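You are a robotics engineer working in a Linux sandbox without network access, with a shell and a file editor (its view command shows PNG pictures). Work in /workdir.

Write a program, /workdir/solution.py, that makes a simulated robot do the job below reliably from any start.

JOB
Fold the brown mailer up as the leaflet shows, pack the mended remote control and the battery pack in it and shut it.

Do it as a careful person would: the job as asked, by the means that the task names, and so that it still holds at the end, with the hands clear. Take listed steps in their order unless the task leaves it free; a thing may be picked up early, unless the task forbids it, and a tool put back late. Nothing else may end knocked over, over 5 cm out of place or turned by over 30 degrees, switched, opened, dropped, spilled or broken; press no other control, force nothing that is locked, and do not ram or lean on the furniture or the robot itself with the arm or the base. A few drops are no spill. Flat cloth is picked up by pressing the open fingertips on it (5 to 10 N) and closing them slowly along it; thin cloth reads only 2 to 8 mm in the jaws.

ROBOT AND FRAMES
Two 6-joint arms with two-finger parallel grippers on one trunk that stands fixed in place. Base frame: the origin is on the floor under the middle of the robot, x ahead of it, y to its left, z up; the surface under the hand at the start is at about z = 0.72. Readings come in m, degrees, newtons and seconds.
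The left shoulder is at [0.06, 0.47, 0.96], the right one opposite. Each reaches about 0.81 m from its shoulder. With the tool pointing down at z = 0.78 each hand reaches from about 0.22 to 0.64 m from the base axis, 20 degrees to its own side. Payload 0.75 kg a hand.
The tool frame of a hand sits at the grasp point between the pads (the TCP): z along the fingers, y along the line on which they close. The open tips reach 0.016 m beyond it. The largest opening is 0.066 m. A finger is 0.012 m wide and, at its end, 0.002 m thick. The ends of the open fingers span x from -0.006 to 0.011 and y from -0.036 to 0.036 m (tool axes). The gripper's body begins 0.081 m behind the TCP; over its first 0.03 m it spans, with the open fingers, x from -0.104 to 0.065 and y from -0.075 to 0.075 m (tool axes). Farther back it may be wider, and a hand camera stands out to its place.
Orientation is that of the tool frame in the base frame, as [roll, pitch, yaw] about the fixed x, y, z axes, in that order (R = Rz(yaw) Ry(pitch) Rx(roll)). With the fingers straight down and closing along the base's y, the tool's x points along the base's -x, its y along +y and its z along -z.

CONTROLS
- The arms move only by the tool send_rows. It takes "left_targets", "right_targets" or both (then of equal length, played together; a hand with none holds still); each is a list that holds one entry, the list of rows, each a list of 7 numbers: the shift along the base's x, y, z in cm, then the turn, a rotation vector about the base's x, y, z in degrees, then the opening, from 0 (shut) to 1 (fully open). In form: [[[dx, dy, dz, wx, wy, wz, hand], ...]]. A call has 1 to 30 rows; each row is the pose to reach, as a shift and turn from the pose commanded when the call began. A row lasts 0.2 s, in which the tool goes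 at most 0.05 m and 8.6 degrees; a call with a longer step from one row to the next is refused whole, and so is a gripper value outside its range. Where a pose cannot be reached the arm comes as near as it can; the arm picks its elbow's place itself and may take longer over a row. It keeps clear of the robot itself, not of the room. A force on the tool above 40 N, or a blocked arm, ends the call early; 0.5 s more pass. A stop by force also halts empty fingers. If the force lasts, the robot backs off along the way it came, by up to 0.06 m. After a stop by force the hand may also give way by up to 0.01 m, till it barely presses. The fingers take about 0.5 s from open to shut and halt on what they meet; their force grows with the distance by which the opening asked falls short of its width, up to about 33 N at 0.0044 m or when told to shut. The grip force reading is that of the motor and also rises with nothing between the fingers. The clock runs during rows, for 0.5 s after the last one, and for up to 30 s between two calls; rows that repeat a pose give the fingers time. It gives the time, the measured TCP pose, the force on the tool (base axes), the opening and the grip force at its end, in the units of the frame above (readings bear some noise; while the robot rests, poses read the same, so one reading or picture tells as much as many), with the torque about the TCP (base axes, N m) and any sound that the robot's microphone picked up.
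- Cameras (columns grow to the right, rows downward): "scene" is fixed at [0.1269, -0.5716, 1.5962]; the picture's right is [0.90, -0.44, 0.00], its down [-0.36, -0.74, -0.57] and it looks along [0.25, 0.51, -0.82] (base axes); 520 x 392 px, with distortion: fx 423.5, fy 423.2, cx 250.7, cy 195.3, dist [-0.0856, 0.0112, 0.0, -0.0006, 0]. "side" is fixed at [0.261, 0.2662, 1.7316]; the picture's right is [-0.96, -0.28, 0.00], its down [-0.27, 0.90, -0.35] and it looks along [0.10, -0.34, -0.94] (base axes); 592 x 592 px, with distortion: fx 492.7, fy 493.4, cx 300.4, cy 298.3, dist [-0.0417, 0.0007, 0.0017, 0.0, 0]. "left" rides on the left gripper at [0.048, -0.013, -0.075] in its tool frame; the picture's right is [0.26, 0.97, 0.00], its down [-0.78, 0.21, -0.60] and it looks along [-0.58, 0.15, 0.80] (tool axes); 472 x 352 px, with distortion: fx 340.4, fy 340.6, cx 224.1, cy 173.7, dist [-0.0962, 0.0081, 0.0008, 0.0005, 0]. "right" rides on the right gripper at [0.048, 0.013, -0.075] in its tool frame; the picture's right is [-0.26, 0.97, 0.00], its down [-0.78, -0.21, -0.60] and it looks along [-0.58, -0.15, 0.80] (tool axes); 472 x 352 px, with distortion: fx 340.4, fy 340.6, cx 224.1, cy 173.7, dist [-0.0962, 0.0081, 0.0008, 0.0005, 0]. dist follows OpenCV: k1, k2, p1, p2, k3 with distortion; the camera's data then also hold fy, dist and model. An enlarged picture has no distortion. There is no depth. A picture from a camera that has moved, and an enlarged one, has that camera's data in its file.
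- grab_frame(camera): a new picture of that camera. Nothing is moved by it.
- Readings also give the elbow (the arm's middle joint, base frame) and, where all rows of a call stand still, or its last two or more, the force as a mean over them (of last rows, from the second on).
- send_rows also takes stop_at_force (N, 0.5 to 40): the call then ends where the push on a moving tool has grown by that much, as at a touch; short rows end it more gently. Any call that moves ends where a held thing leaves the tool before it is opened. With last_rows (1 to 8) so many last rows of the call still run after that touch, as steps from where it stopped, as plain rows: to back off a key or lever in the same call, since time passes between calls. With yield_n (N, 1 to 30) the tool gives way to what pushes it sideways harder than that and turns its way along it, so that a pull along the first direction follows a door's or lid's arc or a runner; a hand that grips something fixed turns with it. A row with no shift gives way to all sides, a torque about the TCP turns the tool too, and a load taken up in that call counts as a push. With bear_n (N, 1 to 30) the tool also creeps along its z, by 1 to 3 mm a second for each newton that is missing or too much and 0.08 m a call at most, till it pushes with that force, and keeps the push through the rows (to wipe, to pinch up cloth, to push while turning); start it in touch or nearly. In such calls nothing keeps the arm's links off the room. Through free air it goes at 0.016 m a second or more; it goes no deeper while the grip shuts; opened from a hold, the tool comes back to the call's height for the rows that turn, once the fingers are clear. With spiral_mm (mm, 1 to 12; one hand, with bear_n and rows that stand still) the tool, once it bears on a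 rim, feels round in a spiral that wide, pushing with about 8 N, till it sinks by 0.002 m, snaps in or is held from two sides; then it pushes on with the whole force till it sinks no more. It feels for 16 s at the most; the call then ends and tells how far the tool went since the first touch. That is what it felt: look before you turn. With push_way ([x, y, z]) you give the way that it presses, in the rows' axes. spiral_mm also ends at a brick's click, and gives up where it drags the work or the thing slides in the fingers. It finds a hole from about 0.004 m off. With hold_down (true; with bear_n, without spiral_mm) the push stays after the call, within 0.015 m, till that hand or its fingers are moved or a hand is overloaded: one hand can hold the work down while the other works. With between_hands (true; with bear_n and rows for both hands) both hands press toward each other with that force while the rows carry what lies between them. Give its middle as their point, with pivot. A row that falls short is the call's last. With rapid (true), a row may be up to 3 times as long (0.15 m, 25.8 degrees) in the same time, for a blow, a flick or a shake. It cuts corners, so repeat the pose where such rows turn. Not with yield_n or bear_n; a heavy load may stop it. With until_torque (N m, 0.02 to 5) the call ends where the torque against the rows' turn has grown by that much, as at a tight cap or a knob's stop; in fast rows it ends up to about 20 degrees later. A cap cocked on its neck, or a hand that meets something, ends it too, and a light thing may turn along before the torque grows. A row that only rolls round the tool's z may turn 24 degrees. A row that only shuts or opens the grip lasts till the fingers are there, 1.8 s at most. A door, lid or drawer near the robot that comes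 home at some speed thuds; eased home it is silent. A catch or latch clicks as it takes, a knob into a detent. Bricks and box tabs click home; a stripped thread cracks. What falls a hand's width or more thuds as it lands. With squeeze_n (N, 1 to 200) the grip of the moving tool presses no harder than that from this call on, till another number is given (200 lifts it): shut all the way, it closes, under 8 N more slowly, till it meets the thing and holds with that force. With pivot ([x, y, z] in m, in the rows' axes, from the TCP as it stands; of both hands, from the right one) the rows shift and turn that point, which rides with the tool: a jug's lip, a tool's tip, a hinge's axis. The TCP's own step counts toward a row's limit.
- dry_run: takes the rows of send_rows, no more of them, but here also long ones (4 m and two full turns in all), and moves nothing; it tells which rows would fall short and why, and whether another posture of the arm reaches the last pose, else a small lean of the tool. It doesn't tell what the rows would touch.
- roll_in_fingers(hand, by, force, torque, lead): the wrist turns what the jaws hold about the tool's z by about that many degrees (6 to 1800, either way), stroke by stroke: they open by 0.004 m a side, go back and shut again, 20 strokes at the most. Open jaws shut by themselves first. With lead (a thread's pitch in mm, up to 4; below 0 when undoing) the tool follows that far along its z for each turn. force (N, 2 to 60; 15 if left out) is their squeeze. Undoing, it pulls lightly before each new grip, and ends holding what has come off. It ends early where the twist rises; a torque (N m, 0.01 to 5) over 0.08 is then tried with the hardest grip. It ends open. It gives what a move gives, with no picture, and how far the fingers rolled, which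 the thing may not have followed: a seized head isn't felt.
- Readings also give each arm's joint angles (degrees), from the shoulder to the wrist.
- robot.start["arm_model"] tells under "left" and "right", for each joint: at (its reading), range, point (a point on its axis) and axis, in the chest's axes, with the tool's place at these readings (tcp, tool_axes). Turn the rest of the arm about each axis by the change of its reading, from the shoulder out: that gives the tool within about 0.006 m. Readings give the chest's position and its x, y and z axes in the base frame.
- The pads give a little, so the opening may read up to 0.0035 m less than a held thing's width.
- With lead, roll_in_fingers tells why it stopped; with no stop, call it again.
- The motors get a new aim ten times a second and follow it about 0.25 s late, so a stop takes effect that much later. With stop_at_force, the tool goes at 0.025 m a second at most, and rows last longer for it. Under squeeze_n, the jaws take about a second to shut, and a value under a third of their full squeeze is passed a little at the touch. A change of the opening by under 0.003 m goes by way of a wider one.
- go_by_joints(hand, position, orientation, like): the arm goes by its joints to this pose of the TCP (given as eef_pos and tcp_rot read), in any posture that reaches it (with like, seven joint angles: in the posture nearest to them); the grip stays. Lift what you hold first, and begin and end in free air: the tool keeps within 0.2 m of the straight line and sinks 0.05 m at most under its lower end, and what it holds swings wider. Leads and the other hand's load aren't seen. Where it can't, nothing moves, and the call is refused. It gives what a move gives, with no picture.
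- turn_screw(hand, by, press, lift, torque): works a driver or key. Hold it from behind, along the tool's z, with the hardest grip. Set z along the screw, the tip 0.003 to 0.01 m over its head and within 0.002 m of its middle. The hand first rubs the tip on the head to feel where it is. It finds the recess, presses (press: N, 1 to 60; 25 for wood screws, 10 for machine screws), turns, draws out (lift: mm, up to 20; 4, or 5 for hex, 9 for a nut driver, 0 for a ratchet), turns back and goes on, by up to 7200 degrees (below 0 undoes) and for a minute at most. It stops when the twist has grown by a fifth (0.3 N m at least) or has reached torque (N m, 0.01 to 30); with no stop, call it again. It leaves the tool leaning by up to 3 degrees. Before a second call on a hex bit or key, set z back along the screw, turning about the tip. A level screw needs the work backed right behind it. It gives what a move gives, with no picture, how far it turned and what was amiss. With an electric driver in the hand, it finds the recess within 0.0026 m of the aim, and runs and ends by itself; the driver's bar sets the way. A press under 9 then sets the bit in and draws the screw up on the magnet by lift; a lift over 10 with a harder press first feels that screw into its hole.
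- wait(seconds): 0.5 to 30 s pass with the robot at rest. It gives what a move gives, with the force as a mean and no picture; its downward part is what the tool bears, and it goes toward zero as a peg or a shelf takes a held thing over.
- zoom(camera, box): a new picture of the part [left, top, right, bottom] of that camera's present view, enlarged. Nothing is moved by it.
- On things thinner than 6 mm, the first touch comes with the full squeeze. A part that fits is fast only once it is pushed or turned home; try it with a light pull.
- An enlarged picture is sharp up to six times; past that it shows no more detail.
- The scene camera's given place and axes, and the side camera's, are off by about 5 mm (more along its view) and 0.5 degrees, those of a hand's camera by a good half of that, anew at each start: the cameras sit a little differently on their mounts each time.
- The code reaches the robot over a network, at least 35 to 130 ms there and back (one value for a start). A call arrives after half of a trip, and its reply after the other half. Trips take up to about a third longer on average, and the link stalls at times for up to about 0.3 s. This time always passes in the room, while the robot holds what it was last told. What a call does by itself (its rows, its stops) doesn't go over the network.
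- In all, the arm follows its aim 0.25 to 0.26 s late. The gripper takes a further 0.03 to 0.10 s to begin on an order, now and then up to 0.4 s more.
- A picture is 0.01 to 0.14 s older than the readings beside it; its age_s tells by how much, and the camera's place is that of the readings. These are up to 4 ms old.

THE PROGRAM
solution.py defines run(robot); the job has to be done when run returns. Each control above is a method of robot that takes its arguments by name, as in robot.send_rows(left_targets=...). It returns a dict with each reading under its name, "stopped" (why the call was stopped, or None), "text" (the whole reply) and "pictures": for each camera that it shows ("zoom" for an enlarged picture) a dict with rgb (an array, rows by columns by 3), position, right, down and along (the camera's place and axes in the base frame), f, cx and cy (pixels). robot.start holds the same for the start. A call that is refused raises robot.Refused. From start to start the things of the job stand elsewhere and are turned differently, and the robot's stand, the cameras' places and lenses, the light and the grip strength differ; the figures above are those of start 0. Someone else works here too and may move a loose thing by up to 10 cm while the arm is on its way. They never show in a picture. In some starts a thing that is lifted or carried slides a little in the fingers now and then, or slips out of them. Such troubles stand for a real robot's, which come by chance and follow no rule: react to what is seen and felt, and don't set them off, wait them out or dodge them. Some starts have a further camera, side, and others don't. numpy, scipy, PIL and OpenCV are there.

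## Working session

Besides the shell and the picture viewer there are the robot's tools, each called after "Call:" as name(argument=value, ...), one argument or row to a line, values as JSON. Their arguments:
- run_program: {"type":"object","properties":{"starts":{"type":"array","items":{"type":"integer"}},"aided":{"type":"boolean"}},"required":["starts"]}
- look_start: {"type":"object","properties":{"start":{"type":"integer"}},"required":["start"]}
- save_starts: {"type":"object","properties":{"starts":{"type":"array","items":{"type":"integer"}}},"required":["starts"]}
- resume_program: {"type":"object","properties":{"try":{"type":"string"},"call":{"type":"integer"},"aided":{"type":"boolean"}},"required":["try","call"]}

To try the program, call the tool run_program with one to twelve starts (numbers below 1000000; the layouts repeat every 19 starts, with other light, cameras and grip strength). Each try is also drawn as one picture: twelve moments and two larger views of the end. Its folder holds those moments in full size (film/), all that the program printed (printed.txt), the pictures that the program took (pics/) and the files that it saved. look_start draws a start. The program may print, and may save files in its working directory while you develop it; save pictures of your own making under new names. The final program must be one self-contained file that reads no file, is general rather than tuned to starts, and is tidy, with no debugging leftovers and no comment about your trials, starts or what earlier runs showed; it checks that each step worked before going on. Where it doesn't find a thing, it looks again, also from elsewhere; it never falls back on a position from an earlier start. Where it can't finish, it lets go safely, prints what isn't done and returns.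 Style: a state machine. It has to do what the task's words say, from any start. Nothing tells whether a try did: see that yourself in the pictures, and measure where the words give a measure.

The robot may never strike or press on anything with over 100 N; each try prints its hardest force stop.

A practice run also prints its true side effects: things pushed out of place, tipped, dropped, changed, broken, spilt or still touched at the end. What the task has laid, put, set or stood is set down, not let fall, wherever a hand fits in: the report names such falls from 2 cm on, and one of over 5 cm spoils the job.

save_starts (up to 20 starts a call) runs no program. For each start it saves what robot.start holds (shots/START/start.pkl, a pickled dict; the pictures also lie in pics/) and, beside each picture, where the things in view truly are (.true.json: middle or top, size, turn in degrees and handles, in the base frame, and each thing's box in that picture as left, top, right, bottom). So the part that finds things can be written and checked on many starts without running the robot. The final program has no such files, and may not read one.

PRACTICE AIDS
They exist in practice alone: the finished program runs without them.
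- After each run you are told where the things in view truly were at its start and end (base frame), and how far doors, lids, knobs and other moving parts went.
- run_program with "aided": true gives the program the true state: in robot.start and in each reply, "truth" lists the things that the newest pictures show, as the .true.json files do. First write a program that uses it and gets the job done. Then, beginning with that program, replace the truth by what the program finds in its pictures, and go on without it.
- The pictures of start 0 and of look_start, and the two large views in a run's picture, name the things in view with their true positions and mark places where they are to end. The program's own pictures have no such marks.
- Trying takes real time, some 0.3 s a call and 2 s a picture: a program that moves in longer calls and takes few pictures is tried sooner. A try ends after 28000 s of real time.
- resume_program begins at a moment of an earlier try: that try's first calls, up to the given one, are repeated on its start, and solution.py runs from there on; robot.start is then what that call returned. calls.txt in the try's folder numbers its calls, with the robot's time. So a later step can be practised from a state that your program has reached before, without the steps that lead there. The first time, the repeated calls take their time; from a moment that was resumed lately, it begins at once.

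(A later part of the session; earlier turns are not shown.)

```bash
cd /workdir; cat src/a_base.py src/c_move.py
```

```text
import re
from collections import Counter
from functools import partial

import numpy as np
import cv2
from scipy.spatial.transform import Rotation

TABLE = 0.72
HANDS = ("left", "right")
X, Y, Z = np.eye(3)


class Trouble(Exception):
    """A step did not work out."""


class GiveUp(Exception):
    """A step has failed too often."""


class Slip(Trouble):
    """What a hand carried has left it."""


# ---------------------------------------------------------------- geometry

def unit(v):
    v = np.asarray(v, float)
    return v / np.linalg.norm(v)


def spin(vector):
    """Rotation matrix of a rotation vector in radians."""
    return cv2.Rodrigues(np.asarray(vector, float))[0]


def turn(axis, degrees):
    return spin(np.asarray(axis, float) * np.radians(degrees))


def log_turn(R):
    return Rotation.from_matrix(R).as_rotvec()


def tool_axes(along, closing):
    """Tool frame with the fingers along one direction, closing along another."""
    z = unit(along)
    y = unit(closing - z * np.dot(closing, z))
    return np.column_stack([np.cross(y, z), y, z])


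def rot_z(a):
    c, s = np.cos(a), np.sin(a)
    return np.array([[c, -s, 0], [s, c, 0], [0, 0, 1.0]])


def rot_y(a):
    c, s = np.cos(a), np.sin(a)
    return np.array([[c, 0, s], [0, 1.0, 0], [-s, 0, c]])


def wrap(a):
    return (a + np.pi) % (2 * np.pi) - np.pi


def camera_pose(picture):
    u, _, v = np.linalg.svd(np.column_stack([picture["right"], picture["down"], picture["along"]]))
    return u @ v, np.array(picture["position"], float)


# ---------------------------------------------------------------- the arms

UPPER_ARM = np.array([0.05955, 0.0, 0.3])
FOREARM, HAND_LENGTH = 0.3, 0.1997
TIP = np.array([0.0025, 0.0, 0.016])        # middle of the fingertips, from the TCP
FULL_OPENING = 0.066
JOINT_LOW = np.radians([-175, -104, 2, -175, -105, -175])
JOINT_HIGH = np.radians([175, 70, 178, 175, 126, 175])
STIFFNESS = np.array([80.0, 280.0, 160.0, 25.0, 60.0, 10.0])        # N m per radian
SAG = np.radians([0, 0.125, 0.115, 0.85, 0.5, 0])                    # per N m of weight
SLACK = np.radians([0.28, 0.17, 0.42, 0.17, 0.15, 0.35])             # friction band
SLACK_PER_LOAD = np.radians([0, 0.062, 0, 0, 0, 0])


class Arm:
    """One arm: its kinematics, their calibration and its friction."""

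    def __init__(self, name, reply):
        self.name = name
        self.side = 1 if name == "left" else -1
        self.signs = np.array([-1, 1, 1, -1, 1, -1]) if name == "left" else np.ones(6)
        self.shoulder = np.array([0.06, 0.47 * self.side, 0.96])
        self.offsets, self.stand, self.mount = np.zeros((3, 6))
        self.leaning = np.zeros(6)      # which way each joint last moved
        self.trim = np.zeros(6)         # correction learnt from the readings
        self.push = np.zeros(3)
        self.grip = 1.0
        self.lost = True                # the commanded pose is known only roughly
        self.read(reply)
        self.goal = self.q.copy()
        self.aim = self.chain(self.q)[:2]
        axes, place = camera_pose(reply["pictures"][name])
        self.eye = self.axes.T @ axes, self.axes.T @ (place - self.tcp) - TIP       # the camera, from the fingertips

    def read(self, reply):
        name = self.name
        rough = np.radians(reply[name + "_joint angles"])[[0, 1, 3, 4, 5, 6]] * self.signs
        self.tcp = np.array(reply[name + "_eef_pos"], float)
        self.axes = Rotation.from_euler("xyz", reply[name + "_tcp_rot"], degrees=True).as_matrix()
        fine = self.solve(self.tcp, self.axes, rough)
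        self.q = fine if fine is not None and np.abs(fine - rough).max() < 0.02 else rough
        self.opening = reply[name + "_opening"]
        self.force = np.array(reply[name + "_wrist_force"], float)

    def chain(self, q):
        """TCP, tool axes, and a point and the axis of each joint."""
        waist = rot_z(q[0])
        upper = waist @ rot_y(q[1])
        fore = upper @ rot_y(q[2])
        rolled = fore @ rot_z(q[3])
        R = rolled @ rot_y(q[4]) @ rot_z(q[5])
        elbow = self.shoulder + upper @ UPPER_ARM
        wrist = elbow + fore[:, 2] * FOREARM
        points = np.array([self.shoulder, self.shoulder, elbow, wrist, wrist, wrist])
        axes = np.array([Z, waist[:, 1], waist[:, 1], fore[:, 2], rolled[:, 1], R[:, 2]])
        return wrist + R[:, 2] * HAND_LENGTH, R, points, axes

    def solve(self, tcp, R, near=None):
        """Joint angles for a TCP pose, or None where it is out of reach."""
        w = tcp - R[:, 2] * HAND_LENGTH - self.shoulder
        upper, kink = np.linalg.norm(UPPER_ARM), np.arctan2(UPPER_ARM[0], UPPER_ARM[2])
        c = (w @ w - upper ** 2 - FOREARM ** 2) / (2 * upper * FOREARM)
        if abs(c) > 1:
            return None
        bend = np.arccos(c)
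        lift = np.arctan2(np.hypot(w[0], w[1]), w[2]) - np.arctan2(FOREARM * np.sin(bend), upper + FOREARM * c)
        waist = np.arctan2(w[1], w[0])
        M = (rot_z(waist) @ rot_y(lift + bend)).T @ R
        q = np.array([waist, lift - kink, bend + kink, np.arctan2(M[1, 2], M[0, 2]),
                      np.arccos(np.clip(M[2, 2], -1, 1)), np.arctan2(M[2, 1], -M[2, 0])])
        if near is not None:
            other = np.r_[q[:3], wrap(q[3] + np.pi), -q[4], wrap(q[5] + np.pi)]
            if np.abs(other - near).sum() < np.abs(q - near).sum():
                return other
        return q

    def pose(self, q=None):
        """True place of the fingertips and true tool axes."""
        tcp, R = self.chain((self.q if q is None else q) + self.offsets)[:2]
        tilt = spin(self.stand[3:])
        return self.shoulder + self.stand[:3] + tilt @ (tcp + R @ TIP - self.shoulder), tilt @ R

    def joints_for(self, tip, R):
        """Readings at which the fingertips truly have this pose, or None."""
        tilt = spin(self.stand[3:]).T
        q = self.solve(self.shoulder + tilt @ (tip - R @ TIP - self.shoulder - self.stand[:3]), tilt @ R)
        return None if q is None else q - self.offsets

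    def room(self, tip, R):
        """Degrees left to the nearest joint limit or to the stretched wrist."""
        q = self.joints_for(tip, R)
        if q is None:
            return -90.0
        return np.degrees(min((q - JOINT_LOW).min(), (JOINT_HIGH - q).min(), q[4] - 0.1, q[2] - 0.35))

    def weight(self, q):
        """Torque of the arm's own weight on each joint."""
        _, R, points, axes = self.chain(q)
        elbow, wrist = points[2], points[3]
        torque = np.zeros(6)
        for mass, centre, n in ((0.97, 0.3 * self.shoulder + 0.7 * elbow, 2), (0.85, 0.6 * elbow + 0.4 * wrist, 3),
                                (0.45, 0.25 * elbow + 0.75 * wrist, 4), (0.72, wrist + R @ [-0.01, 0, 0.1], 6)):
            arm = centre - points[:n]
            torque[:n] += 9.81 * mass * (arm[:, 0] * axes[:n, 1] - arm[:, 1] * axes[:n, 0])
        return torque

    def jacobian(self, q):
        tcp, R, points, axes = self.chain(q)
        return np.cross(axes, tcp + R @ TIP - points).T

    def command(self, q, push):
        """TCP pose to ask for, so that the arm comes to rest at q and pushes with this force."""
        load, effort = self.weight(q), self.jacobian(q).T @ push
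        self.leaning = np.clip(self.leaning + (q - self.goal) / np.radians(0.15), -1, 1)
        self.goal, self.push = q, push
        self.slack = SLACK + SLACK_PER_LOAD * np.abs(load - effort)
        return self.chain(q - SAG * load + self.slack * self.leaning + self.trim + effort / STIFFNESS)[:2]

    def miss(self):
        """Where the fingertips are, from where they were to go."""
        return self.pose()[0] - self.pose(self.goal)[0]

    def correct(self):
        """Trim the command by what the joints fell short."""
        short = self.goal - self.q
        wrong = np.abs(short) > np.radians([0.07, 0.07, 0.08, 0.25, 0.2, 0.5])
        back = wrong & (short * self.leaning < 0)
        self.leaning = np.where(back, np.sign(short), self.leaning)
        self.trim += np.where(wrong, short, 0) - 0.6 * back * self.slack * np.sign(short)
        self.trim = np.clip(self.trim, -0.025, 0.025)


class Way:
    """Rows for one hand, built piece by piece from where it was last sent."""

    def __init__(self, arm):
        self.arm = arm
        self.q, self.grip, self.push = arm.goal, arm.grip, arm.push
        self.tip, self.R = arm.pose(arm.goal)
        self.rows = []

    def add(self, q):
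        if q is None or (q < JOINT_LOW).any() or (q > JOINT_HIGH).any() or np.abs(q - self.q).max() > 1.0:
            raise Trouble("the %s arm cannot reach there" % self.arm.name)
        (first, before), (last, after) = self.arm.chain(self.q)[:2], self.arm.chain(q)[:2]
        n = int(max(np.linalg.norm(last - first) / 0.09, np.linalg.norm(log_turn(after @ before.T)) / 0.33)) + 1
        self.rows += [(self.q + (q - self.q) * (k + 1) / n, self.grip, self.push) for k in range(n)]
        self.q = q

    def to(self, tip=None, R=None, grip=None, push=None, step=0.025, degrees=6.0):
        """Go straight to a pose of the fingertips."""
        tip = self.tip if tip is None else np.asarray(tip, float)
        R = self.R if R is None else R
        start, end = self.push, self.push if push is None else np.asarray(push, float)
        self.grip = self.grip if grip is None else grip
        about = log_turn(R @ self.R.T)
        n = int(max(np.linalg.norm(tip - self.tip) / step, np.degrees(np.linalg.norm(about)) / degrees) + 0.999) or 1
        for s in np.arange(1, n + 1) / n:
            self.push = start + (end - start) * s
            self.add(self.arm.joints_for(self.tip + (tip - self.tip) * s, spin(about * s) @ self.R))
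        self.tip, self.R = tip, R
        return self

    def by(self, shift, **more):
        return self.to(self.tip + shift, **more)

    def stay(self, rows=1):
        for _ in range(rows):
            self.add(self.q)
        return self

    def swing(self, tip, R, grip=None):
        """Go to a pose through free air, the fingertips straight, the wrist by its joints."""
        tip = np.asarray(tip, float)
        first, last = self.q, self.arm.joints_for(tip, R)
        if last is None:
            raise Trouble("the %s arm cannot reach there" % self.arm.name)
        self.grip = self.grip if grip is None else grip
        n = int(max(np.linalg.norm(tip - self.tip) / 0.06, np.abs(last - first).max() / 0.24) + 2)
        for s in np.arange(1, n + 1) / n:
            s = 0.5 * s + 0.25 * (1 - np.cos(np.pi * s))
            q = first + (last - first) * s
            for _ in range(3):
                error = self.tip + (tip - self.tip) * s - self.arm.pose(q)[0]
                q[:3] += np.linalg.lstsq(self.arm.jacobian(q)[:, :3], error, rcond=1e-2)[0]
            self.add(q)
        self.tip, self.R = tip, R
        return self


class Body:
    """Both arms, and the calls that move them."""

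    def __init__(self, robot):
        self.robot = robot
        self.arms = {name: Arm(name, robot.start) for name in HANDS}
        self.left, self.right = self.arms["left"], self.arms["right"]
        self.reply = robot.start
        self.clicks, self.carrying = 0, False

    def take(self, reply):
        self.reply = reply
        for arm in self.arms.values():
            arm.read(reply)
        self.clicks += reply["text"].lower().count("click")

    def steer(self, arm, tcp, R):
        """Command a pose outright, so that the commanded pose is known exactly afterwards."""
        like = np.insert(np.degrees(arm.goal * arm.signs), 2, 0.0)
        angles = Rotation.from_matrix(R).as_euler("xyz", degrees=True)
        for _ in range(3):
            self.take(self.robot.go_by_joints(hand=arm.name, position=tcp.tolist(), orientation=angles.tolist(),
                                              like=like.tolist()))
            if not self.reply["stopped"]:
                arm.aim, arm.lost = (tcp, R), False
                return
            self.halted()
        raise Trouble(self.reply["stopped"])

    def halted(self):
        """After a stop the robot commands both hands to where they are."""
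        for arm in self.arms.values():
            arm.aim, arm.lost = (arm.tcp, arm.axes), True

    def regain(self, arm):
        """Make sure of the commanded pose of a hand that stands in free air."""
        if arm.lost or np.linalg.norm(arm.miss()) > 0.008:
            arm.trim[:] = 0
            self.steer(arm, *arm.command(arm.goal, np.zeros(3)))

    def send(self, ways, first, **options):
        """Send up to 30 rows in one call; tell how many of them ran."""
        targets, aims, long_rows = {}, {}, False
        for way in ways:
            arm, rows = way.arm, []
            before = arm.aim
            for q, grip, push in way.rows[first:first + 30]:
                tcp, R = arm.command(q, push)
                rows.append([*((tcp - arm.aim[0]) * 100), *np.degrees(log_turn(R @ arm.aim[1].T)), grip])
                long_rows |= np.linalg.norm(tcp - before[0]) > 0.049
                long_rows |= np.linalg.norm(log_turn(R @ before[1].T)) > 0.148
                before, arm.grip = (tcp, R), grip
            targets[arm.name + "_targets"] = [np.array(rows).tolist()]
            aims[arm] = before
        if long_rows:
            targets["rapid"] = True
        self.take(self.robot.send_rows(**targets, **options))
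        for arm, aim in aims.items():
            arm.aim = aim
        stop = self.reply["stopped"] or ""
        if not stop and "out of reach" not in self.reply["text"]:
            return len(rows)
        row = re.search(r"row (\d+)", stop)
        done = int(row.group(1)) if row else len(rows)
        for way in ways:
            way.arm.goal, way.arm.grip, way.arm.push = way.rows[first + done - 1]
        self.resume(aims, stop)
        return done

    def resume(self, moving, stop):
        """Take the hands up again after a call that was cut short."""
        harmless = "left the tool" in stop or not stop
        if stop:
            self.halted()
        for arm in moving:
            self.steer(arm, *(arm.command(arm.goal, arm.push) if harmless else arm.command(arm.q, np.zeros(3))))
        if not harmless:
            raise Trouble(stop)
        for arm in self.arms.values():
            if arm.lost:
                self.play(Way(arm).stay())
        if stop and self.carrying:
            raise Slip(stop)

    def play(self, *ways, **options):
        """Send the rows of one or two hands."""
        count, first = max(len(way.rows) for way in ways), 0
        for way in ways:
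            way.stay(count - len(way.rows))
        while first < count:
            first += self.send(ways, first, **options)

    def settle(self, *arms, within=0.001, tries=3):
        """Bring hands that stand in free air closely to where they were sent."""
        for _ in range(tries):
            off = [arm for arm in arms if np.linalg.norm(arm.miss()) > within]
            if not off:
                return
            for arm in off:
                arm.correct()
            self.play(*[Way(arm).stay() for arm in off])

    def go(self, *ways, within=0.001):
        """Play rows that end in free air, and settle there."""
        for way in ways:
            way.arm.trim *= 0.5
        self.play(*ways)
        self.settle(*[way.arm for way in ways], within=within)

    def wait(self, seconds):
        self.take(self.robot.wait(seconds=seconds))


# ---------------------------------------------------------------- strokes
# Poses are those of the right hand in the mailer's frame (mm, degrees, newtons).
# "end" is 1 for the back wall and -1 for the front wall.

def vec(*values):
    return np.array(values, float)


def sincos(degrees):
    return np.sin(np.radians(degrees)), np.cos(np.radians(degrees))


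def near_turn(yaw, wanted):
    """The same turn of a thing with two like ends, counted from the end that is nearer to the wanted turn."""
    return wanted + (yaw - wanted + 90) % 180 - 90


def stance(bearing, elevation, roll):
    """Axes of the hand.

    The wrist lies at that bearing (0 to the right, 90 toward the lid) and elevation from the fingertips.
    With roll 0 the large camera is on top, with roll 90 toward the lid.
    """
    return turn(Z, bearing) @ turn(Y, -elevation) @ turn(X, -roll) @ tool_axes(-X, -Y)


class Stroke(Way):
    """A way given in the mailer's frame for the right hand; the left hand takes its mirror image."""

    def __init__(self, arm, mailer):
        super().__init__(arm)
        self.mailer = mailer

    @property
    def frame(self):
        return self.mailer.axes @ np.diag([-self.arm.side, 1.0, 1.0])

    @property
    def point(self):
        return (self.tip - self.mailer.origin) @ self.frame * 1000

    def world(self, point, axes):
        tip = self.tip if point is None else self.mailer.origin + self.frame @ point / 1000
        return tip, self.R if axes is None else self.frame @ axes @ np.diag([1.0, -self.arm.side, 1.0])

    def move(self, point=None, axes=None, grip=None, push=None, step=25.0, degrees=6.0):
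        push = None if push is None else self.frame @ push
        return self.to(*self.world(point, axes), grip, push, step / 1000, degrees)

    def shift(self, x, y, z, **more):
        return self.move(self.point + vec(x, y, z), **more)

    def fly(self, point, axes, grip=None):
        return self.swing(*self.world(point, axes), grip)

    def ease(self):
        """Stop pushing."""
        return self.move(push=np.zeros(3))


def in_step(*strokes):
    """Let the shorter strokes wait for the longest."""
    count = max(len(stroke.rows) for stroke in strokes)
    for stroke in strokes:
        stroke.stay(count - len(stroke.rows))


def bending(angle, rest, full):
    """The share of its full resistance that a crease puts up at this angle."""
    return np.clip((angle - rest) / max(14, full - rest), 0, 1)


def heel(axes):
    """How far the lower corner of a fingertip lies below its middle."""
    return 5 * abs(axes[2, 0]) * Z


def on_wall(end, angle, x, reach, off):
    """A point that far from the crease of the front or back wall, off its outer side."""
    s, c = sincos(angle)
    return vec(x, end * (WALL_Y + reach * c + off * s), CARD / 2 + reach * s - off * c)


def wall_normal(end, angle):
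    s, c = sincos(angle)
    return vec(0, -end * s, c)


def on_side(outer, top, inner, reach, off):
    """A point on the inner side wall, off its outer side."""
    s, c = sincos(np.cumsum([outer, top, inner]))
    lengths = vec(TOP_X - SIDE_X, INNER_X - TOP_X, reach)
    return vec(SIDE_X + lengths @ c + off * s[2], 0, CARD / 2 + lengths @ s - off * c[2])


def on_lid(back, lid, x, along, flap=0, beyond=0, off=0):
    """A point along the lid, or beyond it on the tuck flap, off the outer side."""
    s, c = sincos(np.cumsum([back, lid, flap]))
    lengths = vec(LID_Y - WALL_Y, along, beyond)
    return vec(x, WALL_Y + lengths @ c + off * s[2], CARD / 2 + lengths @ s - off * c[2])


class Pinch:
    """One finger presses the flat card down; the other takes the rim beyond a crease and lifts it."""

    def __init__(self, anchor, bearing, axes, hinge, crease, askew=False):
        self.anchor, self.across, self.axes = anchor, turn(Z, bearing) @ Y, axes
        self.hinge, self.crease, self.askew = vec(*hinge, CARD / 2), crease, askew

    def pose(self, tilt, angle, width):
        lean = turn(np.cross(Z, self.across), tilt)
        across, axes = lean @ self.across, lean @ self.axes
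        rim = self.anchor - across * (width + 3) + self.askew * 5 * np.cross(self.across, Z)
        lifted = self.hinge + turn(self.crease, angle) @ (rim - self.hinge)
        T = turn(self.crease, angle / 2 if self.askew else angle)
        foot = self.anchor + heel(T @ axes)
        T = spin(np.cross(unit(T @ (rim - self.anchor)), unit(lifted - (foot if self.askew else self.anchor)))) @ T
        T = turn(T @ Z, self.askew * np.interp(angle, [0, 6, 35, 50], [0, 2, 2, 0.6])) @ T
        closing = np.linalg.norm(rim - self.anchor) - np.linalg.norm(lifted - self.anchor)
        return foot - T @ across * (width + 2 - closing) / 2, T @ axes


SIDE_PINCH = Pinch(vec(154, -4.7, CARD), 33, stance(33, 90, 180), (TOP_X, 0), -Y, askew=True)
BACK_PINCH = Pinch(vec(100.6, 54.05, CARD), 176, stance(-4, 92, 0), (0, WALL_Y), X)
FRONT_PINCH = Pinch(vec(70, -56.5, CARD), 0, stance(0, 80, 0), (0, -WALL_Y), -X)


def lid_fork(angle):
    """Half-open jaws astride the side of the tuck flap, while the back wall stands at this angle."""
    elevation = np.interp(angle, [6, 12, 25, 40, 60, 80, 100, 120, 140, 160], [35, 26, 15, 8, 5, 0, 0, -8, -14, -23])
    axes = turn(X, angle) @ stance(np.interp(angle, [25, 60], [-8, 0]), elevation,
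                                   np.interp(angle, [60, 120, 176], [-90, -75, -90]))
    width = np.interp(angle, [6, 14], [40, 28])
    across = axes[:, 1] * np.sign(axes[:, 1] @ wall_normal(1, angle))
    under = on_wall(1, angle, 62, 193, 2 + max(0, 20 * np.tan(np.radians(elevation - 5))))
    return under + across * width / 2, axes, width / 66


def front_fork(angle):
    """Half-open jaws astride the top of the front wall, the outer finger against it."""
    width = np.interp(angle, [20, 35, 50], [66, 40, 26])
    outside = on_wall(-1, angle, 25, 61, 1.5) + vec(0, 1, -12) if angle < 90 else on_wall(-1, angle, 25, 49, 1.5)
    return outside + Y * width / 2, stance(0, 58, 0), width / 66


def ear_touch(end, angle):
    """Shut fingers against the outside of an ear."""
    (s, c), off = sincos(angle), np.interp(angle, [0, 60, 125, 160], [9, 5, 5, 7])
    knots = [0, 45, 90, 125, 160]
    if end > 0:
        axes = stance(np.interp(angle, knots, [16, 9, 0, -8, -10]), np.interp(angle, knots, [40, 44, 47, 47, 47]), -90)
    else:
        axes = stance(np.interp(angle, knots, [-8, -8, 0, 2, 10]), np.interp(angle, knots, [40, 42, 44, 44, 38]),
                      np.interp(angle, [0, 90], [-35, -90]))
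    return vec(EAR_X + 43 * c + off * s, end * (WALL_Y - 43 * s + off * c), 13), axes, 0


def ear_push(end, angle, rest):
    return 2.1 * bending(angle, rest, rest if rest < 80 else 142) * vec(*sincos(angle), 0) * [-1, -end, 0]


def wing_touch(back, lid, angle):
    """Shut fingers against the outside of a lid wing; the back wall and the lid give way a little."""
    (s, c), off = sincos(angle), np.interp(angle, [0, 60, 125, 160], [7, 5, 5, 7])
    back = np.interp(angle, [-10, 5, 70, 120], [back, 91, 91, 87])
    lid = np.interp(angle, [-10, 15, 35, 60, 100, 140], [lid, 10, 10, 7, 2, -2])
    point = on_lid(back, lid, WING_X + 39 * c + off * s, 60, off=off * c - 39 * s)
    return point, stance(np.interp(angle, [0, 60, 145], [26, 10, -8]), 15, -100), 0


def wing_push(angle, rest):
    force = np.interp(angle, [rest - 5, rest + 12, rest + 35, rest + 60], [0, 5.9, 5.9, 4.1]) if rest < 30 else \
        4.1 * bending(angle, rest, 145)
    return -force * vec(*sincos(angle), np.interp(angle, [40, 90], [0.45, 0]))


def wing_pinch(lid, angle):
    """One finger against the outside of a lid wing; the other closes on the lid once the wing is past upright."""
    (s, c), off = sincos(angle), np.interp(angle, [60, 90, 130], [4, 2, 1.5])
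    finger = on_lid(88, lid, WING_X + 36 * c + off * s, 64, off=off * c - 36 * s)
    width = np.interp(angle, [88, 120], [56, 1.5 + 36 * s - off * c])
    axes = turn(X, lid - 2) @ stance(0, 15, 0)
    return finger - axes[:, 1] * width / 2, axes, width / 66


def wing_squeeze(angle, rest):
    s, c = sincos(angle)
    return -4.4 * bending(angle, rest, 140) * vec(s, max(0, c), 0.2 * s)


def flap_fork(back, angle, lead, width):
    """Narrow jaws astride the side of the tuck flap, rolled ahead of it by lead."""
    return (on_lid(back, 0, 67, 114, angle, 17),
            turn(X, back + angle) @ turn(Z, 21) @ turn(X, lead) @ stance(0, 0, -90), width / 66)


def lid_span(back, lid, flap, heading=None):
    """One finger on the outside of the lid; the other on the tuck flap, or wide open along a heading."""
    on_top = on_lid(back, lid, 15, 82, off=2)
    span = on_lid(back, lid, 15, 114, flap, 32, 2) - on_top if heading is None else turn(X, heading) @ Y * 66
    axes = turn(X, np.degrees(np.arctan2(-span[2], -span[1]))) @ stance(0, np.interp(lid, [0, 40], [27, 38]), 180)
    return on_top + span / 2, axes, min(np.linalg.norm(span) / 66, 1)


def lid_push(lid, bent, curled):
    """Bending the lid takes a push across it, curling the flap one along it; both are given as shares."""
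    s, c = sincos(lid)
    return 6.5 * curled * vec(0, s, -c) - bent * (3 - 1.4 * curled) * vec(0, c, s)


# To slide the mailer by a side wall, flat or locked: the fingertips' place, the hand's axes and its push.
FLAT_SIDE = vec(128, 10, 4.5), stance(4, 60, 0), -7 * Z
LOCKED_SIDE = vec(103, 0, 30), stance(0, 42, 0), -4 * X

# Shut fingers under the inner side wall: x, z, and the push along x and z.
SIDE_RAISE = [(220, 5, -1, 0), (209, 19, -2.5, 1), (194, 35, -2.5, 1), (169, 55, -2.5, 1), (153, 72, -2, 0.7),
              (126, 84, -1.6, 0), (97, 88, -1.6, -0.3), (78, 86.5, -1.5, -1), (64, 81, -1.2, -2), (56, 70, -1, -2.6)]

# The side wall rolled down between the jaws: its three creases, the inner finger's reach along the inner wall,
# the hand's elevation and roll, the x of the outer finger, and the push along x and z.
SIDE_ROLL = np.array([
    (48, 42, 3, 33, 72, -83, 200, -0.5, 0), (68, 48, 3, 33, 72, -90, 200, -1.2, -0.3),
    (84, 58, 4, 33, 72, -90, 200, -1.6, -1), (88, 70, 5, 33, 72, -90, 200, -1.6, -2),
    (89, 81, 8, 33, 72, -90, 200, -1.2, -3), (90, 90, 11, 35, 72, -90, 115, -1, -3),
    (90, 97, 20, 42, 78, -90, 104, -2, -4), (90, 98, 38, 48, 87, -90, 101, -2, -4),
    (90, 98, 58, 50, 95, -90, 100.2, -2, -3), (90, 88, 83, 50, 92.5, -90, 100, -2, -1),
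    (90, 78, 102, 50, 89, -90, 99.7, -2, -1)])
# The same for a wall that has been rolled in and has sprung out again: the outer finger sets it upright first.
SIDE_REROLL = np.array([
    (52, 55, 40, 26, 67, -70, 200, 0, 0), (52, 55, 58, 46, 67, -70, 142, 0, 0),
    (70, 55, 44, 46, 68, -70, 121, -2.5, 1), (90, 55, 30, 44, 71, -72, 101, -3, 0),
    (90, 60, 50, 45, 77, -78, 101, -3, -2.5), (90, 72, 64, 48, 85, -85, 100.5, -2, -3.5),
    (90, 86, 70, 50, 94, -90, 100.2, -2, -3), *SIDE_ROLL[9:]])


def side_roll(table, share):
    """Pose, grip and push at that share of the way through one of these tables."""
    *creases, reach, elevation, roll, outer_x, push_x, push_z = (
        np.interp(share, np.linspace(0, 1, len(table)), column) for column in table.T)
    finger = on_side(*creases, reach, np.interp(sum(creases), [100, 180, 270], [3.5, 2.5, 1.5])) - 6 * Y
    (s, c), slant = sincos(elevation), -sincos(roll)[0]
    width, lean = min(66 * slant, (outer_x - finger[0]) / s), np.interp(finger[0], [90, 130], [8, 4])
    axes = turn(X, lean) @ stance(lean - 8, elevation, roll)
    return finger + vec(s, 0, -c) * width / 2, axes, width / slant / 66, vec(push_x, 0, push_z)


class Packing:
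    """How an item is packed.

    The hand takes it with these axes, across that side of it, counting its turn on the table from near yaw.
    It is lowered to its goal in the tray from that far above.
    """

    def __init__(self, item, yaw, axes, across, goal, above):
        self.item, self.yaw, self.axes, self.across, self.goal, self.above = item, yaw, axes, across, goal, above
        self.point, self.lookout = 4 * Z + heel(axes), 16 * Z + axes @ vec(90, 0, -145)
```

```bash
cd /workdir; cat dev/h.py; wc -l runs/088_start*/log.txt; ls runs/088_start22 | head -80
```

```text
# ======== development harness
import pickle, time, base64, traceback, zlib
from PIL import Image
np.set_printoptions(precision=1,suppress=True,linewidth=170)
_print=print
def print(*a,**k):
    with open('log.txt','a') as f: _print(*a,file=f,**k)
TN={'front':'front wall','back':'back wall','lid':'lid','flap':'tuck flap'}
for s_,n_ in ((1,'right'),(-1,'left')):
    for a_,b_ in (('front ear','front ear'),('back ear','back ear'),('wing','lid wing'),('outer','outer wall'),('top','wall top'),('inner','inner wall')): TN[a_,s_]=n_+' '+b_
def short(n): return n if isinstance(n,str) else ('R' if n[1]>0 else 'L')+''.join(w[0] for w in n[0].split())
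class D: T={}; fresh=set(); gauge=np.zeros(3); calls=0; k=0; job=None; marks=0; pics={}; cpu=0
def upd(r):
    for t in r.get('truth',[]) or []: n=t['name'].replace('brown mailer ',''); D.T[n]=t; D.fresh.add(n)
def to_mine(x,y,yaw):
    p=turn(Z,D.gauge[2])[:2,:2]@[x-330,y]+[330,0]+D.gauge[:2]; return np.r_[p,yaw+D.gauge[2]]
def truth(like):
    m=Mailer(0,0,0); m.state[3:]=like[3:]; known=np.zeros(len(like),bool); known[:3]=True
    for k,n in TN.items():
        if n in D.fresh: m[k]=D.T[n]['now']; known[figure(k)]=True
    Rb=turn(Z,D.T['brown mailer']['yaw'])
    for k,c,sg in (('front','front ear',1),('back','back ear',-1),('lid','wing',-1)):
        v=[q*np.array(D.T[TN[c,q]]['axis'])@Rb for q in (1,-1) if TN[c,q] in D.fresh]
        if v and not known[figure(k)] and (k!='lid' or known[figure('back')]):
            v=np.mean(v,0); m[k]=(np.degrees(np.arctan2(sg*v[2],-v[1]))+90)%360-90-(m['back'] if k=='lid' else 0); known[figure(k)]=True
    F=m.frames(); A=[[0,0]]; B=[D.T['brown mailer']['centre'][:2]]
    for k,n in TN.items():
        i=q=NAMES.index(k); ok=True
        while q: ok&=known[q+2]; q=PARENT[q]
        if not ok or n not in D.fresh or not isinstance(k,str) and k[0] not in('outer','top','inner'): continue
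        A.append((F[0][i]@HINGE[i]+F[1][i])[:2]); B.append(D.T[n]['pivot'][:2])
        P=OUTLINES[i]; c=np.r_[(P.min(0)+P.max(0))/2,1.5]
        if k in('front','back','lid') or k[0] in('outer','top'): A.append((F[0][i]@c+F[1][i])[:2]); B.append(D.T[n]['centre'][:2])
    A=np.array(A);B=np.array(B)*1000; a=A-A.mean(0); b=B-B.mean(0); y0=np.radians(D.T['brown mailer']['yaw'])
    yaw=np.arctan2((a[:,0]*b[:,1]-a[:,1]*b[:,0]).sum()+1000*np.sin(y0),(a*b).sum()+1000*np.cos(y0))
    m.state[:3]=to_mine(*(B.mean(0)-rot_z(yaw)[:2,:2]@A.mean(0)),np.degrees(yaw)); return m.state,known
class Spy:
    def __init__(s,r):
        s.r=r; s.start=dict(r.start); s.Refused=r.Refused; upd(r.start)
        if STATE: s.start['pictures']={n:dict(right=X,down=Y,along=Z,position=X) for n in HANDS}
    def __getattr__(s,n):
        def f(**k):
            D.calls+=1
            if n not in('grab_frame','zoom'): D.fresh=set()
            r=getattr(s.r,n)(**k); upd(r)
            if r.get('stopped'): print('   STOP',r['stopped'][:75])
            for line in r.get('text','').split('\n'):
                if any(w in line.lower() for w in ('click','thud','sound','crack','heard','short','reach')): print('   TEXT',line[:200])
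            return r
        return f
_init=View.__init__
def init(s,p,arm=None):
    _init(s,p,arm); s.raw=(p,pickle.loads(pickle.dumps(arm.__dict__)) if arm else None)
View.__init__=init
def dump(kind,views,**more):
    D.k+=1; name='%s%02d'%(kind,D.k)
    raws=[(dict(p,rgb=cv2.imencode('.png',p['rgb'])[1].tobytes()),a) for p,a in (v.raw for v in views)]
    pickle.dump(dict(views=raws,T=D.T,fresh=D.fresh,gauge=D.gauge,**more),open(name+'.pkl','wb')); return name
def show(st,known=None,ref=None,lim=3):
    return ' '.join('%s=%.0f'%(short(n),st[figure(n)]) for n in NAMES[1:] if (known is None or known[figure(n)]) and abs(st[figure(n)]-(0 if ref is None else ref[figure(n)]))>=lim)
_measure=measure
def measure(m,views,creases,earlier):
    before=m.state.copy(); t0=time.process_time(); ok=_measure(m,views,creases,earlier); got=m.state.copy(); cpu=time.process_time()-t0
    if 'brown mailer' not in D.T:
        name=dump('look',views,before=before,creases=creases,got=got,earlier=earlier); print(name,'%.0fs'%D.job.body.reply['clock'],ok,got[:3],show(got,ref=D.last,lim=2.5)); D.last=got; return ok
    tr,known=truth(got); name=dump('look',views,before=before,creases=creases,truth=tr,known=known,got=got,earlier=earlier)
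    want=np.array([n in creases and len(creases)<8 for n in NAMES[1:]]); e=got-tr
    print(name,'%.0fs'%D.job.body.reply['clock'],tr[:3],show(tr,known,np.where(np.r_[0,0,0,want],-999,D.last),2.5),'| err',e[:3],show(e,known,lim=3.5),'q%.2f'%m.q[1],'' if ok else 'NOT OK')
    D.last=np.where(known,tr,D.last)
    if TRUST: m.state[:]=np.where(known,tr,before); return True
    return ok
D.last=np.zeros(19)
_spot=spot
def spot(it,views):
    ok=_spot(it,views); t=[x for n,x in D.T.items() if it.name in n]
    if not t: print(dump('item',views,item=it.name),ok,it.state); return ok
    t=t[0]; tr=to_mine(*np.array(t['centre'][:2])*1000,t['yaw']+90*(it.colour=='dark')); e=it.state-tr; e[2]=(e[2]+90)%180-90
    print(dump('item',views,item=it.name,truth=tr),it.name[:6],'%.2f'%ok,tr,'z',t['centre'][2],'err',e,it.size[2],np.array(it.q)*100)
    if TRUST: it.state[:]=tr; return 1
    return ok
_showing=Item.showing
def showing(it,views,least=0.75):
    r=_showing(it,views,least)
    if least<0.5: print(dump('item',views,item=it.name),'local %.2f'%r,it.state,np.array(it.q)*100)
    return r
Item.showing=showing
_survey=Hands.survey
def survey(s):
    views=_survey(s)
    if 'brown mailer' in D.T:
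        tr=truth(s.mailer.state)[0]; D.gauge=np.r_[0,0,s.mailer.state[2]-tr[2]]; D.gauge[:2]=s.mailer.state[:2]-to_mine(*tr[:3])[:2]
    print(dump('survey',views,got=s.mailer.state),'gauge',D.gauge,[np.degrees(a.offsets) for a in s.arms]); return views
Hands.survey=survey
def mark(job,state):
    D.marks+=1; S=dict(arms={a.name:a.__dict__ for a in job.arms},mailer=job.mailer.state,attempts=job.attempts,tabs=job.tabs,unpacked=len(job.unpacked),state=state,gauge=D.gauge,last=D.last,clock=job.body.reply['clock'],calls=D.calls)
    pickle.dump(S,open('mark%02d.pkl'%D.marks,'wb')); print('-- m%d %s (call %d)'%(D.marks,state,D.calls)) if state!=D.state else None; D.state=state
    if state==STOP_AT: raise SystemExit
D.state=None
for n_ in 'begin side_creases lid_up front_wall back_wall ears walls_upright side_walls pack lid_flaps shut'.split():
    def w_(s,f=getattr(Job,n_),n=n_): mark(s,n); return f(s)
    setattr(Job,n_,w_)
def note(job,arm,tag=''):
    w=job.way(arm); tr,known=truth(job.mailer.state); F=w.frame
    print('    ',tag,arm.name[0],'miss',arm.miss()@F*1000,'F',arm.force@F,'op %.1f'%(arm.opening*1000),'box',tr[:3]-job.mailer.state[:3],show(tr,known,job.mailer.state,4))
_play=Body.play
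def play(s,*ways,**o):
    _play(s,*ways,**o); st=[f for f in traceback.extract_stack() if f.name in NOTES]
    if st and 'brown mailer' in D.T and not any(f.name in('settle','go','stand_back','resume') for f in traceback.extract_stack()): note(D.job,ways[0].arm,'%s:%d'%(st[-1].name,st[-1].lineno))
Body.play=play
def setup(robot):
    job=D.job=Job(Spy(robot)); state='begin'
    if STATE:
        S=pickle.loads(base64.b64decode(STATE))
        for a in job.arms: a.__dict__.update(S['arms'][a.name])
        job.mailer.state[:]=S['mailer']; job.last_seen=job.mailer.state.copy(); job.tabs=S.get('tabs',Counter(left=2,right=2)); job.attempts=S['attempts']; job.unpacked=job.unpacked[2-S['unpacked']:]; state=S['state']; D.gauge=S['gauge']; D.last=S['last']; D.calls=S['calls']
    return job,state
def run(robot):
    job,state=setup(robot)
    try: job.run(state)
    except SystemExit: pass
    except Exception: print(traceback.format_exc())
    _print(open('log.txt').read().strip().split('\n')[-1][:200])
def adopt(robot,state,**angles):
    job,_=setup(robot); job.attempts=Counter(); job.tabs=Counter()
    for a in job.arms:
        a.read(robot.start); a.goal=a.q.copy(); a.push=np.zeros(3); a.trim=np.zeros(6); a.lost=True; a.grip=min(1,a.opening/0.066)
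    for a in job.arms: job.body.regain(a)
    job.stand_back(*job.arms); [job.picture(a) for a in (None,*job.arms)]
    job.mailer.state[:]=truth(job.mailer.state)[0]; job.last_seen=job.mailer.state.copy(); job.look(); return job
def fin(f):
    def run(robot):
        try: f(robot)
        except SystemExit: pass
        except Exception: print(traceback.format_exc())
        _print(open('log.txt').read())
    return run
   81 runs/088_start22/log.txt
   29 runs/088_start24/log.txt
   32 runs/088_start25/log.txt
   88 runs/088_start26/log.txt
   72 runs/088_start27/log.txt
   44 runs/088_start28/log.txt
  346 total
calls.txt
film
film.png
item24.pkl
item25.pkl
item26.pkl
item28.pkl
item29.pkl
item30.pkl
item31.pkl
item33.pkl
log.txt
look02.pkl
look03.pkl
look04.pkl
look05.pkl
look06.pkl
look07.pkl
look08.pkl
look09.pkl
look10.pkl
look11.pkl
look12.pkl
look13.pkl
look14.pkl
look15.pkl
look16.pkl
look17.pkl
look18.pkl
look19.pkl
look20.pkl
look21.pkl
look22.pkl
look23.pkl
look27.pkl
look32.pkl
look34.pkl
look35.pkl
look36.pkl
look37.pkl
look38.pkl
look39.pkl
look40.pkl
look41.pkl
mark01.pkl
mark02.pkl
mark03.pkl
mark04.pkl
mark05.pkl
mark06.pkl
mark07.pkl
mark08.pkl
mark09.pkl
mark10.pkl
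mark11.pkl
mark12.pkl
mark13.pkl
mark14.pkl
mark15.pkl
mark16.pkl
mark17.pkl
mark18.pkl
mark19.pkl
mark20.pkl
mark21.pkl
mark22.pkl
mark23.pkl
mark24.pkl
mark25.pkl
mark26.pkl
mark27.pkl
mark28.pkl
mark29.pkl
mark30.pkl
mark31.pkl
mark32.pkl
mark33.pkl
pics
printed.txt
solution.py
```

```bash
cd /workdir; cut -c1-230 runs/088_start22/log.txt
```

```text
-- m1 begin (call 0)
survey01 gauge [-0.  -0.4  0.2] [array([ 1.4,  0.3, -0. , -4.5,  0.2,  1.5]), array([-0. ,  0. , -0.1,  0.7, -0.1, -1.2])]
look02 29s [322.7  56.3 -66.3]  | err [-0.1  0.1  0. ]  q0.97 
-- m2 side_creases (call 30)
look03 39s [318.1   4.6 -87.4]  | err [-0.1 -0.3 -0.1]  q0.98 
look04 58s [314.9   3.6 -86.7] Rt=16 | err [-0.4 -0.3 -0. ]  q0.98 
look05 67s [314.5   0.3 -89.4]  | err [-0.4 -0.3 -0.1]  q0.97 
look06 87s [313.5  -1.2 -89.6] Lt=9 | err [-0.4 -0.2 -0. ]  q0.97 
-- m5 lid_up (call 65)
   TEXT left hand out of reach, approached as far as the arm can: row 3 (row 3: the arm would meet the robot's body; short by 0.014 m and 2.0 degrees)
lid up: it found no way there; nothing moved
look07 121s [ 289.   -25.6 -104.1]  | err [-0.3  0.2 -0.1]  q0.96 
look08 160s [312.8   1.2 -91.9]  | err [-0.4  0.  -0.1]  q0.97 
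look09 199s [312.4   0.5 -91.4] back=38 lid=0 Rw=-1 | err [-0.6 -0.2 -0.1]  q0.94 
-- m8 front_wall (call 104)
look10 210s [376.   -0.5 -89.8] back=34 | err [-0.6 -0.2 -0.2]  q0.95 
look11 225s [372.2   0.3 -88.7] front=16 Rfe=0 Lfe=1 | err [-0.8 -0.2 -0.1]  q0.97 
look12 236s [382.   -0.9 -89.1]  | err [-0.9 -0.1 -0. ]  q0.96 
look13 272s [388.4  -1.1 -88.3] front=86 Rfe=-9 Lfe=-9 | err [-0.7 -0.  -0.1]  q0.96 
-- m11 back_wall (call 143)
look14 316s [386.9  -1.3 -88.8] back=83 lid=11 Lbe=-1 | err [-0.9  0.7 -0.1]  q0.97 
-- m13 ears (call 155)
look15 365s [385.7  -0.2 -89.2] front=82 back=77 Rfe=85 | err [-0.2  0.4  0. ] Rt=-4 q0.98 
look16 417s [386.2  -0.3 -89.1] front=80 back=78 Lfe=87 Lbe=83 | err [-0.6  0.3 -0.1] Rt=-4 q0.99 
-- m16 walls_upright (call 183)
look17 452s [381.5   1.8 -87.8] front=86 back=83 | err [0.1 0.1 0.2] Rt=-4 q0.98 
look18 476s [378.6   2.8 -86.1] front=86 back=83 | err [-0.9  0.1 -0.3] Rt=-4 q0.98 
-- m19 side_walls (call 201)
look19 501s [376.9   6.9 -84.9] front=89 Rbe=88 Ro=50 | err [-0.2  1.8 -0.1]  q0.90 
   TEXT heard: click, click
look20 530s [378.4   7.2 -84.9] Rfe=90 Ro=90 Rt=80 | err [-0.3  0.3 -0.1] Rfe=-5 q0.98 
look21 556s [383.1  -0.3 -86.3] Ri=99 Lo=49 | err [-0.2 -1.6 -0.2] Rfe=-5 Ro=4 q0.78 
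   STOP stopped in row 21 (left hand): the held thing left the tool; the commanded 
   TEXT heard: click, click
look22 586s [383.2  -0.6 -85.8] Lfe=90 Lbe=90 Lo=90 Lt=81 Li=98 | err [-0.8  0.6 -0.2] Rfe=-5 Lbe=-6 q0.99 
-- m22 pack (call 252)
look23 596s [366.7  -0.9 -89.6]  | err [-0.6  0.9 -0.2] Rfe=-5 Lbe=-6 q0.99 
item24 remote 1.00 [ 320.9 -329.5  -20.8] z 0.728 err [-0.9  0.5 -0.2] 16 [100.   97.5  83. ]
item25 remote 1.00 [ 320.9 -329.5  -20.8] z 0.728 err [-0.9  0.5  0.8] 16 [100.   93.3  61.5]
item26 local 1.00 [ 320. -329.  -20.] [62.5 58.5 88.5]
look27 629s [367.4  -1.9 -88.9] front=85 flap=1 Rw=-1 Lw=1 | err [-1.   0.6 -0.1] Rfe=-5 Lbe=-6 q0.99 
item28 local 0.56 [356.    2.  -89.8] [100.   52.4  25. ]
item29 batter 1.00 [ 447.9 -333.1  -87.8] z 0.728 err [0.1 2.1 0.8] 16 [100.   82.3 124.5]
item30 batter 1.00 [ 447.9 -333.1  -87.8] z 0.728 err [ 0.1  1.1 -0.2] 16 [100.   87.9 183.3]
item31 local 1.00 [ 448. -332.   92.] [100.   98.3 263. ]
look32 663s [367.4  -1.9 -88.9] flap=1 Rw=-1 Lw=1 | err [-1.   0.7 -0.1] Rfe=-5 Lbe=-6 q0.98 
item33 local 0.99 [403.4  -0.8 -89. ] [100.   92.5 155.3]
-- m25 lid_flaps (call 291)
     fold_wing:1544 l miss [2.  7.4 3.2] F [ 2.7 -1.8 -2.7] op 0.1 box [ 0.4 -2.2  0.3] lid=1 Rfe=90 Lbe=90 Lw=133
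     fold_wing:1544 l miss [-0.1  0.9  0.6] F [-0.7  1.5 -3.7] op 0.1 box [ 0.5 -2.5  0.4] Rfe=90 Lbe=90 Lw=74
     pinch_wing:1552 l miss [ 2.2  2.2 -0.7] F [ 3.4 -3.6  1.1] op 18.5 box [-0.3 -3.1  0.3] lid=7 Rfe=90 Lbe=90 Lw=153
     pinch_wing:1552 l miss [ 1.3 -0.6 -1.2] F [-1.6  3.2 -3.8] op 55.7 box [-0.4 -3.3  0.4] lid=8 Rfe=90 Lbe=90 Lw=94
     pinch_wing:1553 l miss [-0.   1.2 -0.4] F [-1.4  3.1 -2.6] op 55.7 box [-0.4 -3.4  0.5] lid=8 Rfe=90 Lbe=90 Lw=94
look34 714s [365.7  -4.9 -88.4] back=84 lid=8 flap=1 Rw=-1 Lw=94 | err [-0.7  1.1 -0.2] Rfe=-5 Lbe=-6 q0.97 
     fold_wing:1544 r miss [ 1.6  4.5 -1.7] F [ 2.6 -0.5 -2.7] op 0.0 box [ 2.6 -0.1  0.2] lid=-0 flap=53 Rfe=90 Rw=132
     fold_wing:1544 r miss [-0.5  0.3 -3. ] F [-1.   2.5 -3.2] op 0.0 box [ 2.7 -0.   0.1] Rfe=90 Rw=74
     pinch_wing:1552 r miss [2.7 3.9 3.2] F [ 4.4 -3.2  1.4] op 15.0 box [2.6 0.4 0.3] lid=7 flap=53 Rfe=90 Rw=160
     pinch_wing:1552 r miss [1.8 0.9 2.6] F [-0.9  3.  -3.4] op 55.9 box [2.2 0.5 0.5] lid=6 Rfe=90 Rw=95
     pinch_wing:1553 r miss [1.4 0.9 3.6] F [-0.7  3.5 -2.4] op 55.9 box [2.2 0.5 0.5] lid=6 Rfe=90 Rw=95
look35 781s [367.3  -3.2 -88.3] back=84 lid=6 flap=53 Rw=95 Lw=94 | err [-0.5  1.  -0. ] Rfe=-5 Rw=5 Lbe=-6 Lw=4 q0.97 
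-- m28 shut (call 336)
     shut_lid:1562 l miss [ 1.3 -1.2 -1.8] F [ 1.2 -0.9 13.7] op 46.2 box [ 0.6 -1.1  0.1] Rw=95 Lbe=90
     shut_lid:1569 r miss [ 6.7  2.1 -9.4] F [-4.1  2.6 -0.1] op 37.3 box [-1.7 -2.4 -1.4] back=90 lid=34 flap=135 Rw=94 Lbe=90
     shut_lid:1574 r miss [ 7.7  8.2 -2.6] F [-2.7  1.3  3.1] op 36.6 box [-1.5 -2.5 -1.2] back=91 lid=44 flap=136 Rw=94 Lbe=90
     shut_lid:1574 r miss [ 7.7 12.8  0.2] F [-1.1 -1.3  6.1] op 37.3 box [-1.4 -2.5 -1.1] back=91 lid=60 flap=139 Rw=94 Lfe=90 Lbe=90
     shut_lid:1579 r miss [ 8.3 28.5 15.5] F [11.6  1.6 17.2] op 66.1 box [-1.2 -2.9 -1.1] back=91 lid=50 flap=99 Rw=94 Lbe=90
     shut_lid:1580 l miss [-1.1  1.   0.1] F [-1.6  2.7 -3.3] op 46.0 box [-1.1 -2.5 -1.1] back=91 lid=50 flap=99 Rfe=90 Rw=94
     shut_lid:1584 r miss [-0.1 28.7 34.6] F [13.  -4.  35.1] op 66.1 box [-6.1  4.7 -0.2] back=91 lid=50 flap=100 Rfe=90 Rw=94
     shut_lid:1586 r miss [ 0.7  1.6 -0.6] F [-2.6  1.3 -2.5] op 65.9 box [-50.2 -24.9  -0. ] back=91 lid=30 flap=79 Rfe=90 Rw=94
look36 826s [316.6 -27.1 -88.4] back=91 lid=30 flap=79 Rw=94 Lw=94 | err [-0.4  0.2 -0.1] Rfe=-5 Rw=-6 Lbe=-6 Lw=4 q0.91 
-- m29 lid_flaps (call 356)
look37 842s [369.5   1.  -90.1]  | err [-0.4  0.9  0. ] Rfe=-5 Rw=-6 Lfe=-4 Lbe=-6 q0.95 
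lid flaps: the left arm cannot reach there
look38 856s [369.5   1.  -90.1]  | err [-0.7  0.8 -0.1] Rw=-21 q0.96 
lid flaps: the left arm cannot reach there
look39 895s [369.5   1.  -90.1]  | err [-0.5  0.9 -0.1] Rw=-12 q0.96 
lid flaps: the left arm cannot reach there
look40 933s [368.8   1.8 -90.9]  | err [-0.9  0.9 -0.1] Rw=-32 q0.96 
lid flaps: the left arm cannot reach there
look41 966s [368.8   1.8 -90.9]  | err [-0.8  0.9 -0.1] Rw=-27 q0.97 
Not done: could not fold the lid's flaps with the left hand; the steps from 'lid flaps' on are left.
```

```bash
cd /workdir; grep -n "shut" runs/088_start26/log.txt | cut -c1-230 | head -30; tail -4 runs/088_start26/log.txt | cut -c1-200
```

```text
64:-- m29 shut (call 346)
65:     shut_lid:1562 l miss [ 2.2 -1.  -1.8] F [ 1.6  0.  11.9] op 46.6 box [ 0.3 -0.5 -0. ] Lw=92
66:     shut_lid:1569 r miss [ 0.1 -2.9 -6. ] F [-4.8 -0.4  3.7] op 36.9 box [-0.7 -1.  -0.6] lid=40 flap=125 Lw=92
67:     shut_lid:1574 r miss [ 1.4  2.5 -4.1] F [-5.4  1.2  2.6] op 37.4 box [-0.6 -1.1 -0.5] lid=52 flap=128 Lw=92
68:     shut_lid:1574 r miss [ 2.9  8.3 -1. ] F [-2.9 -1.   4.8] op 35.9 box [-1.  -1.1 -0.7] lid=67 flap=134 Lw=92
69:     shut_lid:1579 r miss [ 4.9 24.  15.6] F [ 9.  -2.2 18.6] op 66.6 box [-0.6 -1.3 -0.4] back=91 lid=53 flap=102 Lw=92
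70:     shut_lid:1580 l miss [ 0.8 -0.1  1.7] F [-1.   1.8 -2.1] op 46.6 box [-0.6 -1.1 -0.5] back=91 lid=53 flap=102 Lw=92
71:     shut_lid:1584 r miss [-2.3 26.5 35.3] F [10.7 -2.6 33.8] op 66.0 box [-2.5  5.8 -0.2] back=91 lid=53 flap=102 Lw=92
72:     shut_lid:1586 r miss [ 0.3  2.7 -3.3] F [-2.1  2.  -3.7] op 66.3 box [-42.4 -36.9   1.5] back=91 lid=34 flap=74 Lw=92
look43 961s [366.   -0.5 -88.4]  | err [-0.4  0.5 -0.3] Rw=-29 q0.97 
lid flaps: the right arm cannot reach there
look44 1000s [367.5  -2.1 -89.4]  | err [-0.5  0.4 -0.2] Rw=-18 q0.98 
Not done: could not fold the lid's flaps with the right hand; the steps from 'lid flaps' on are left.
```

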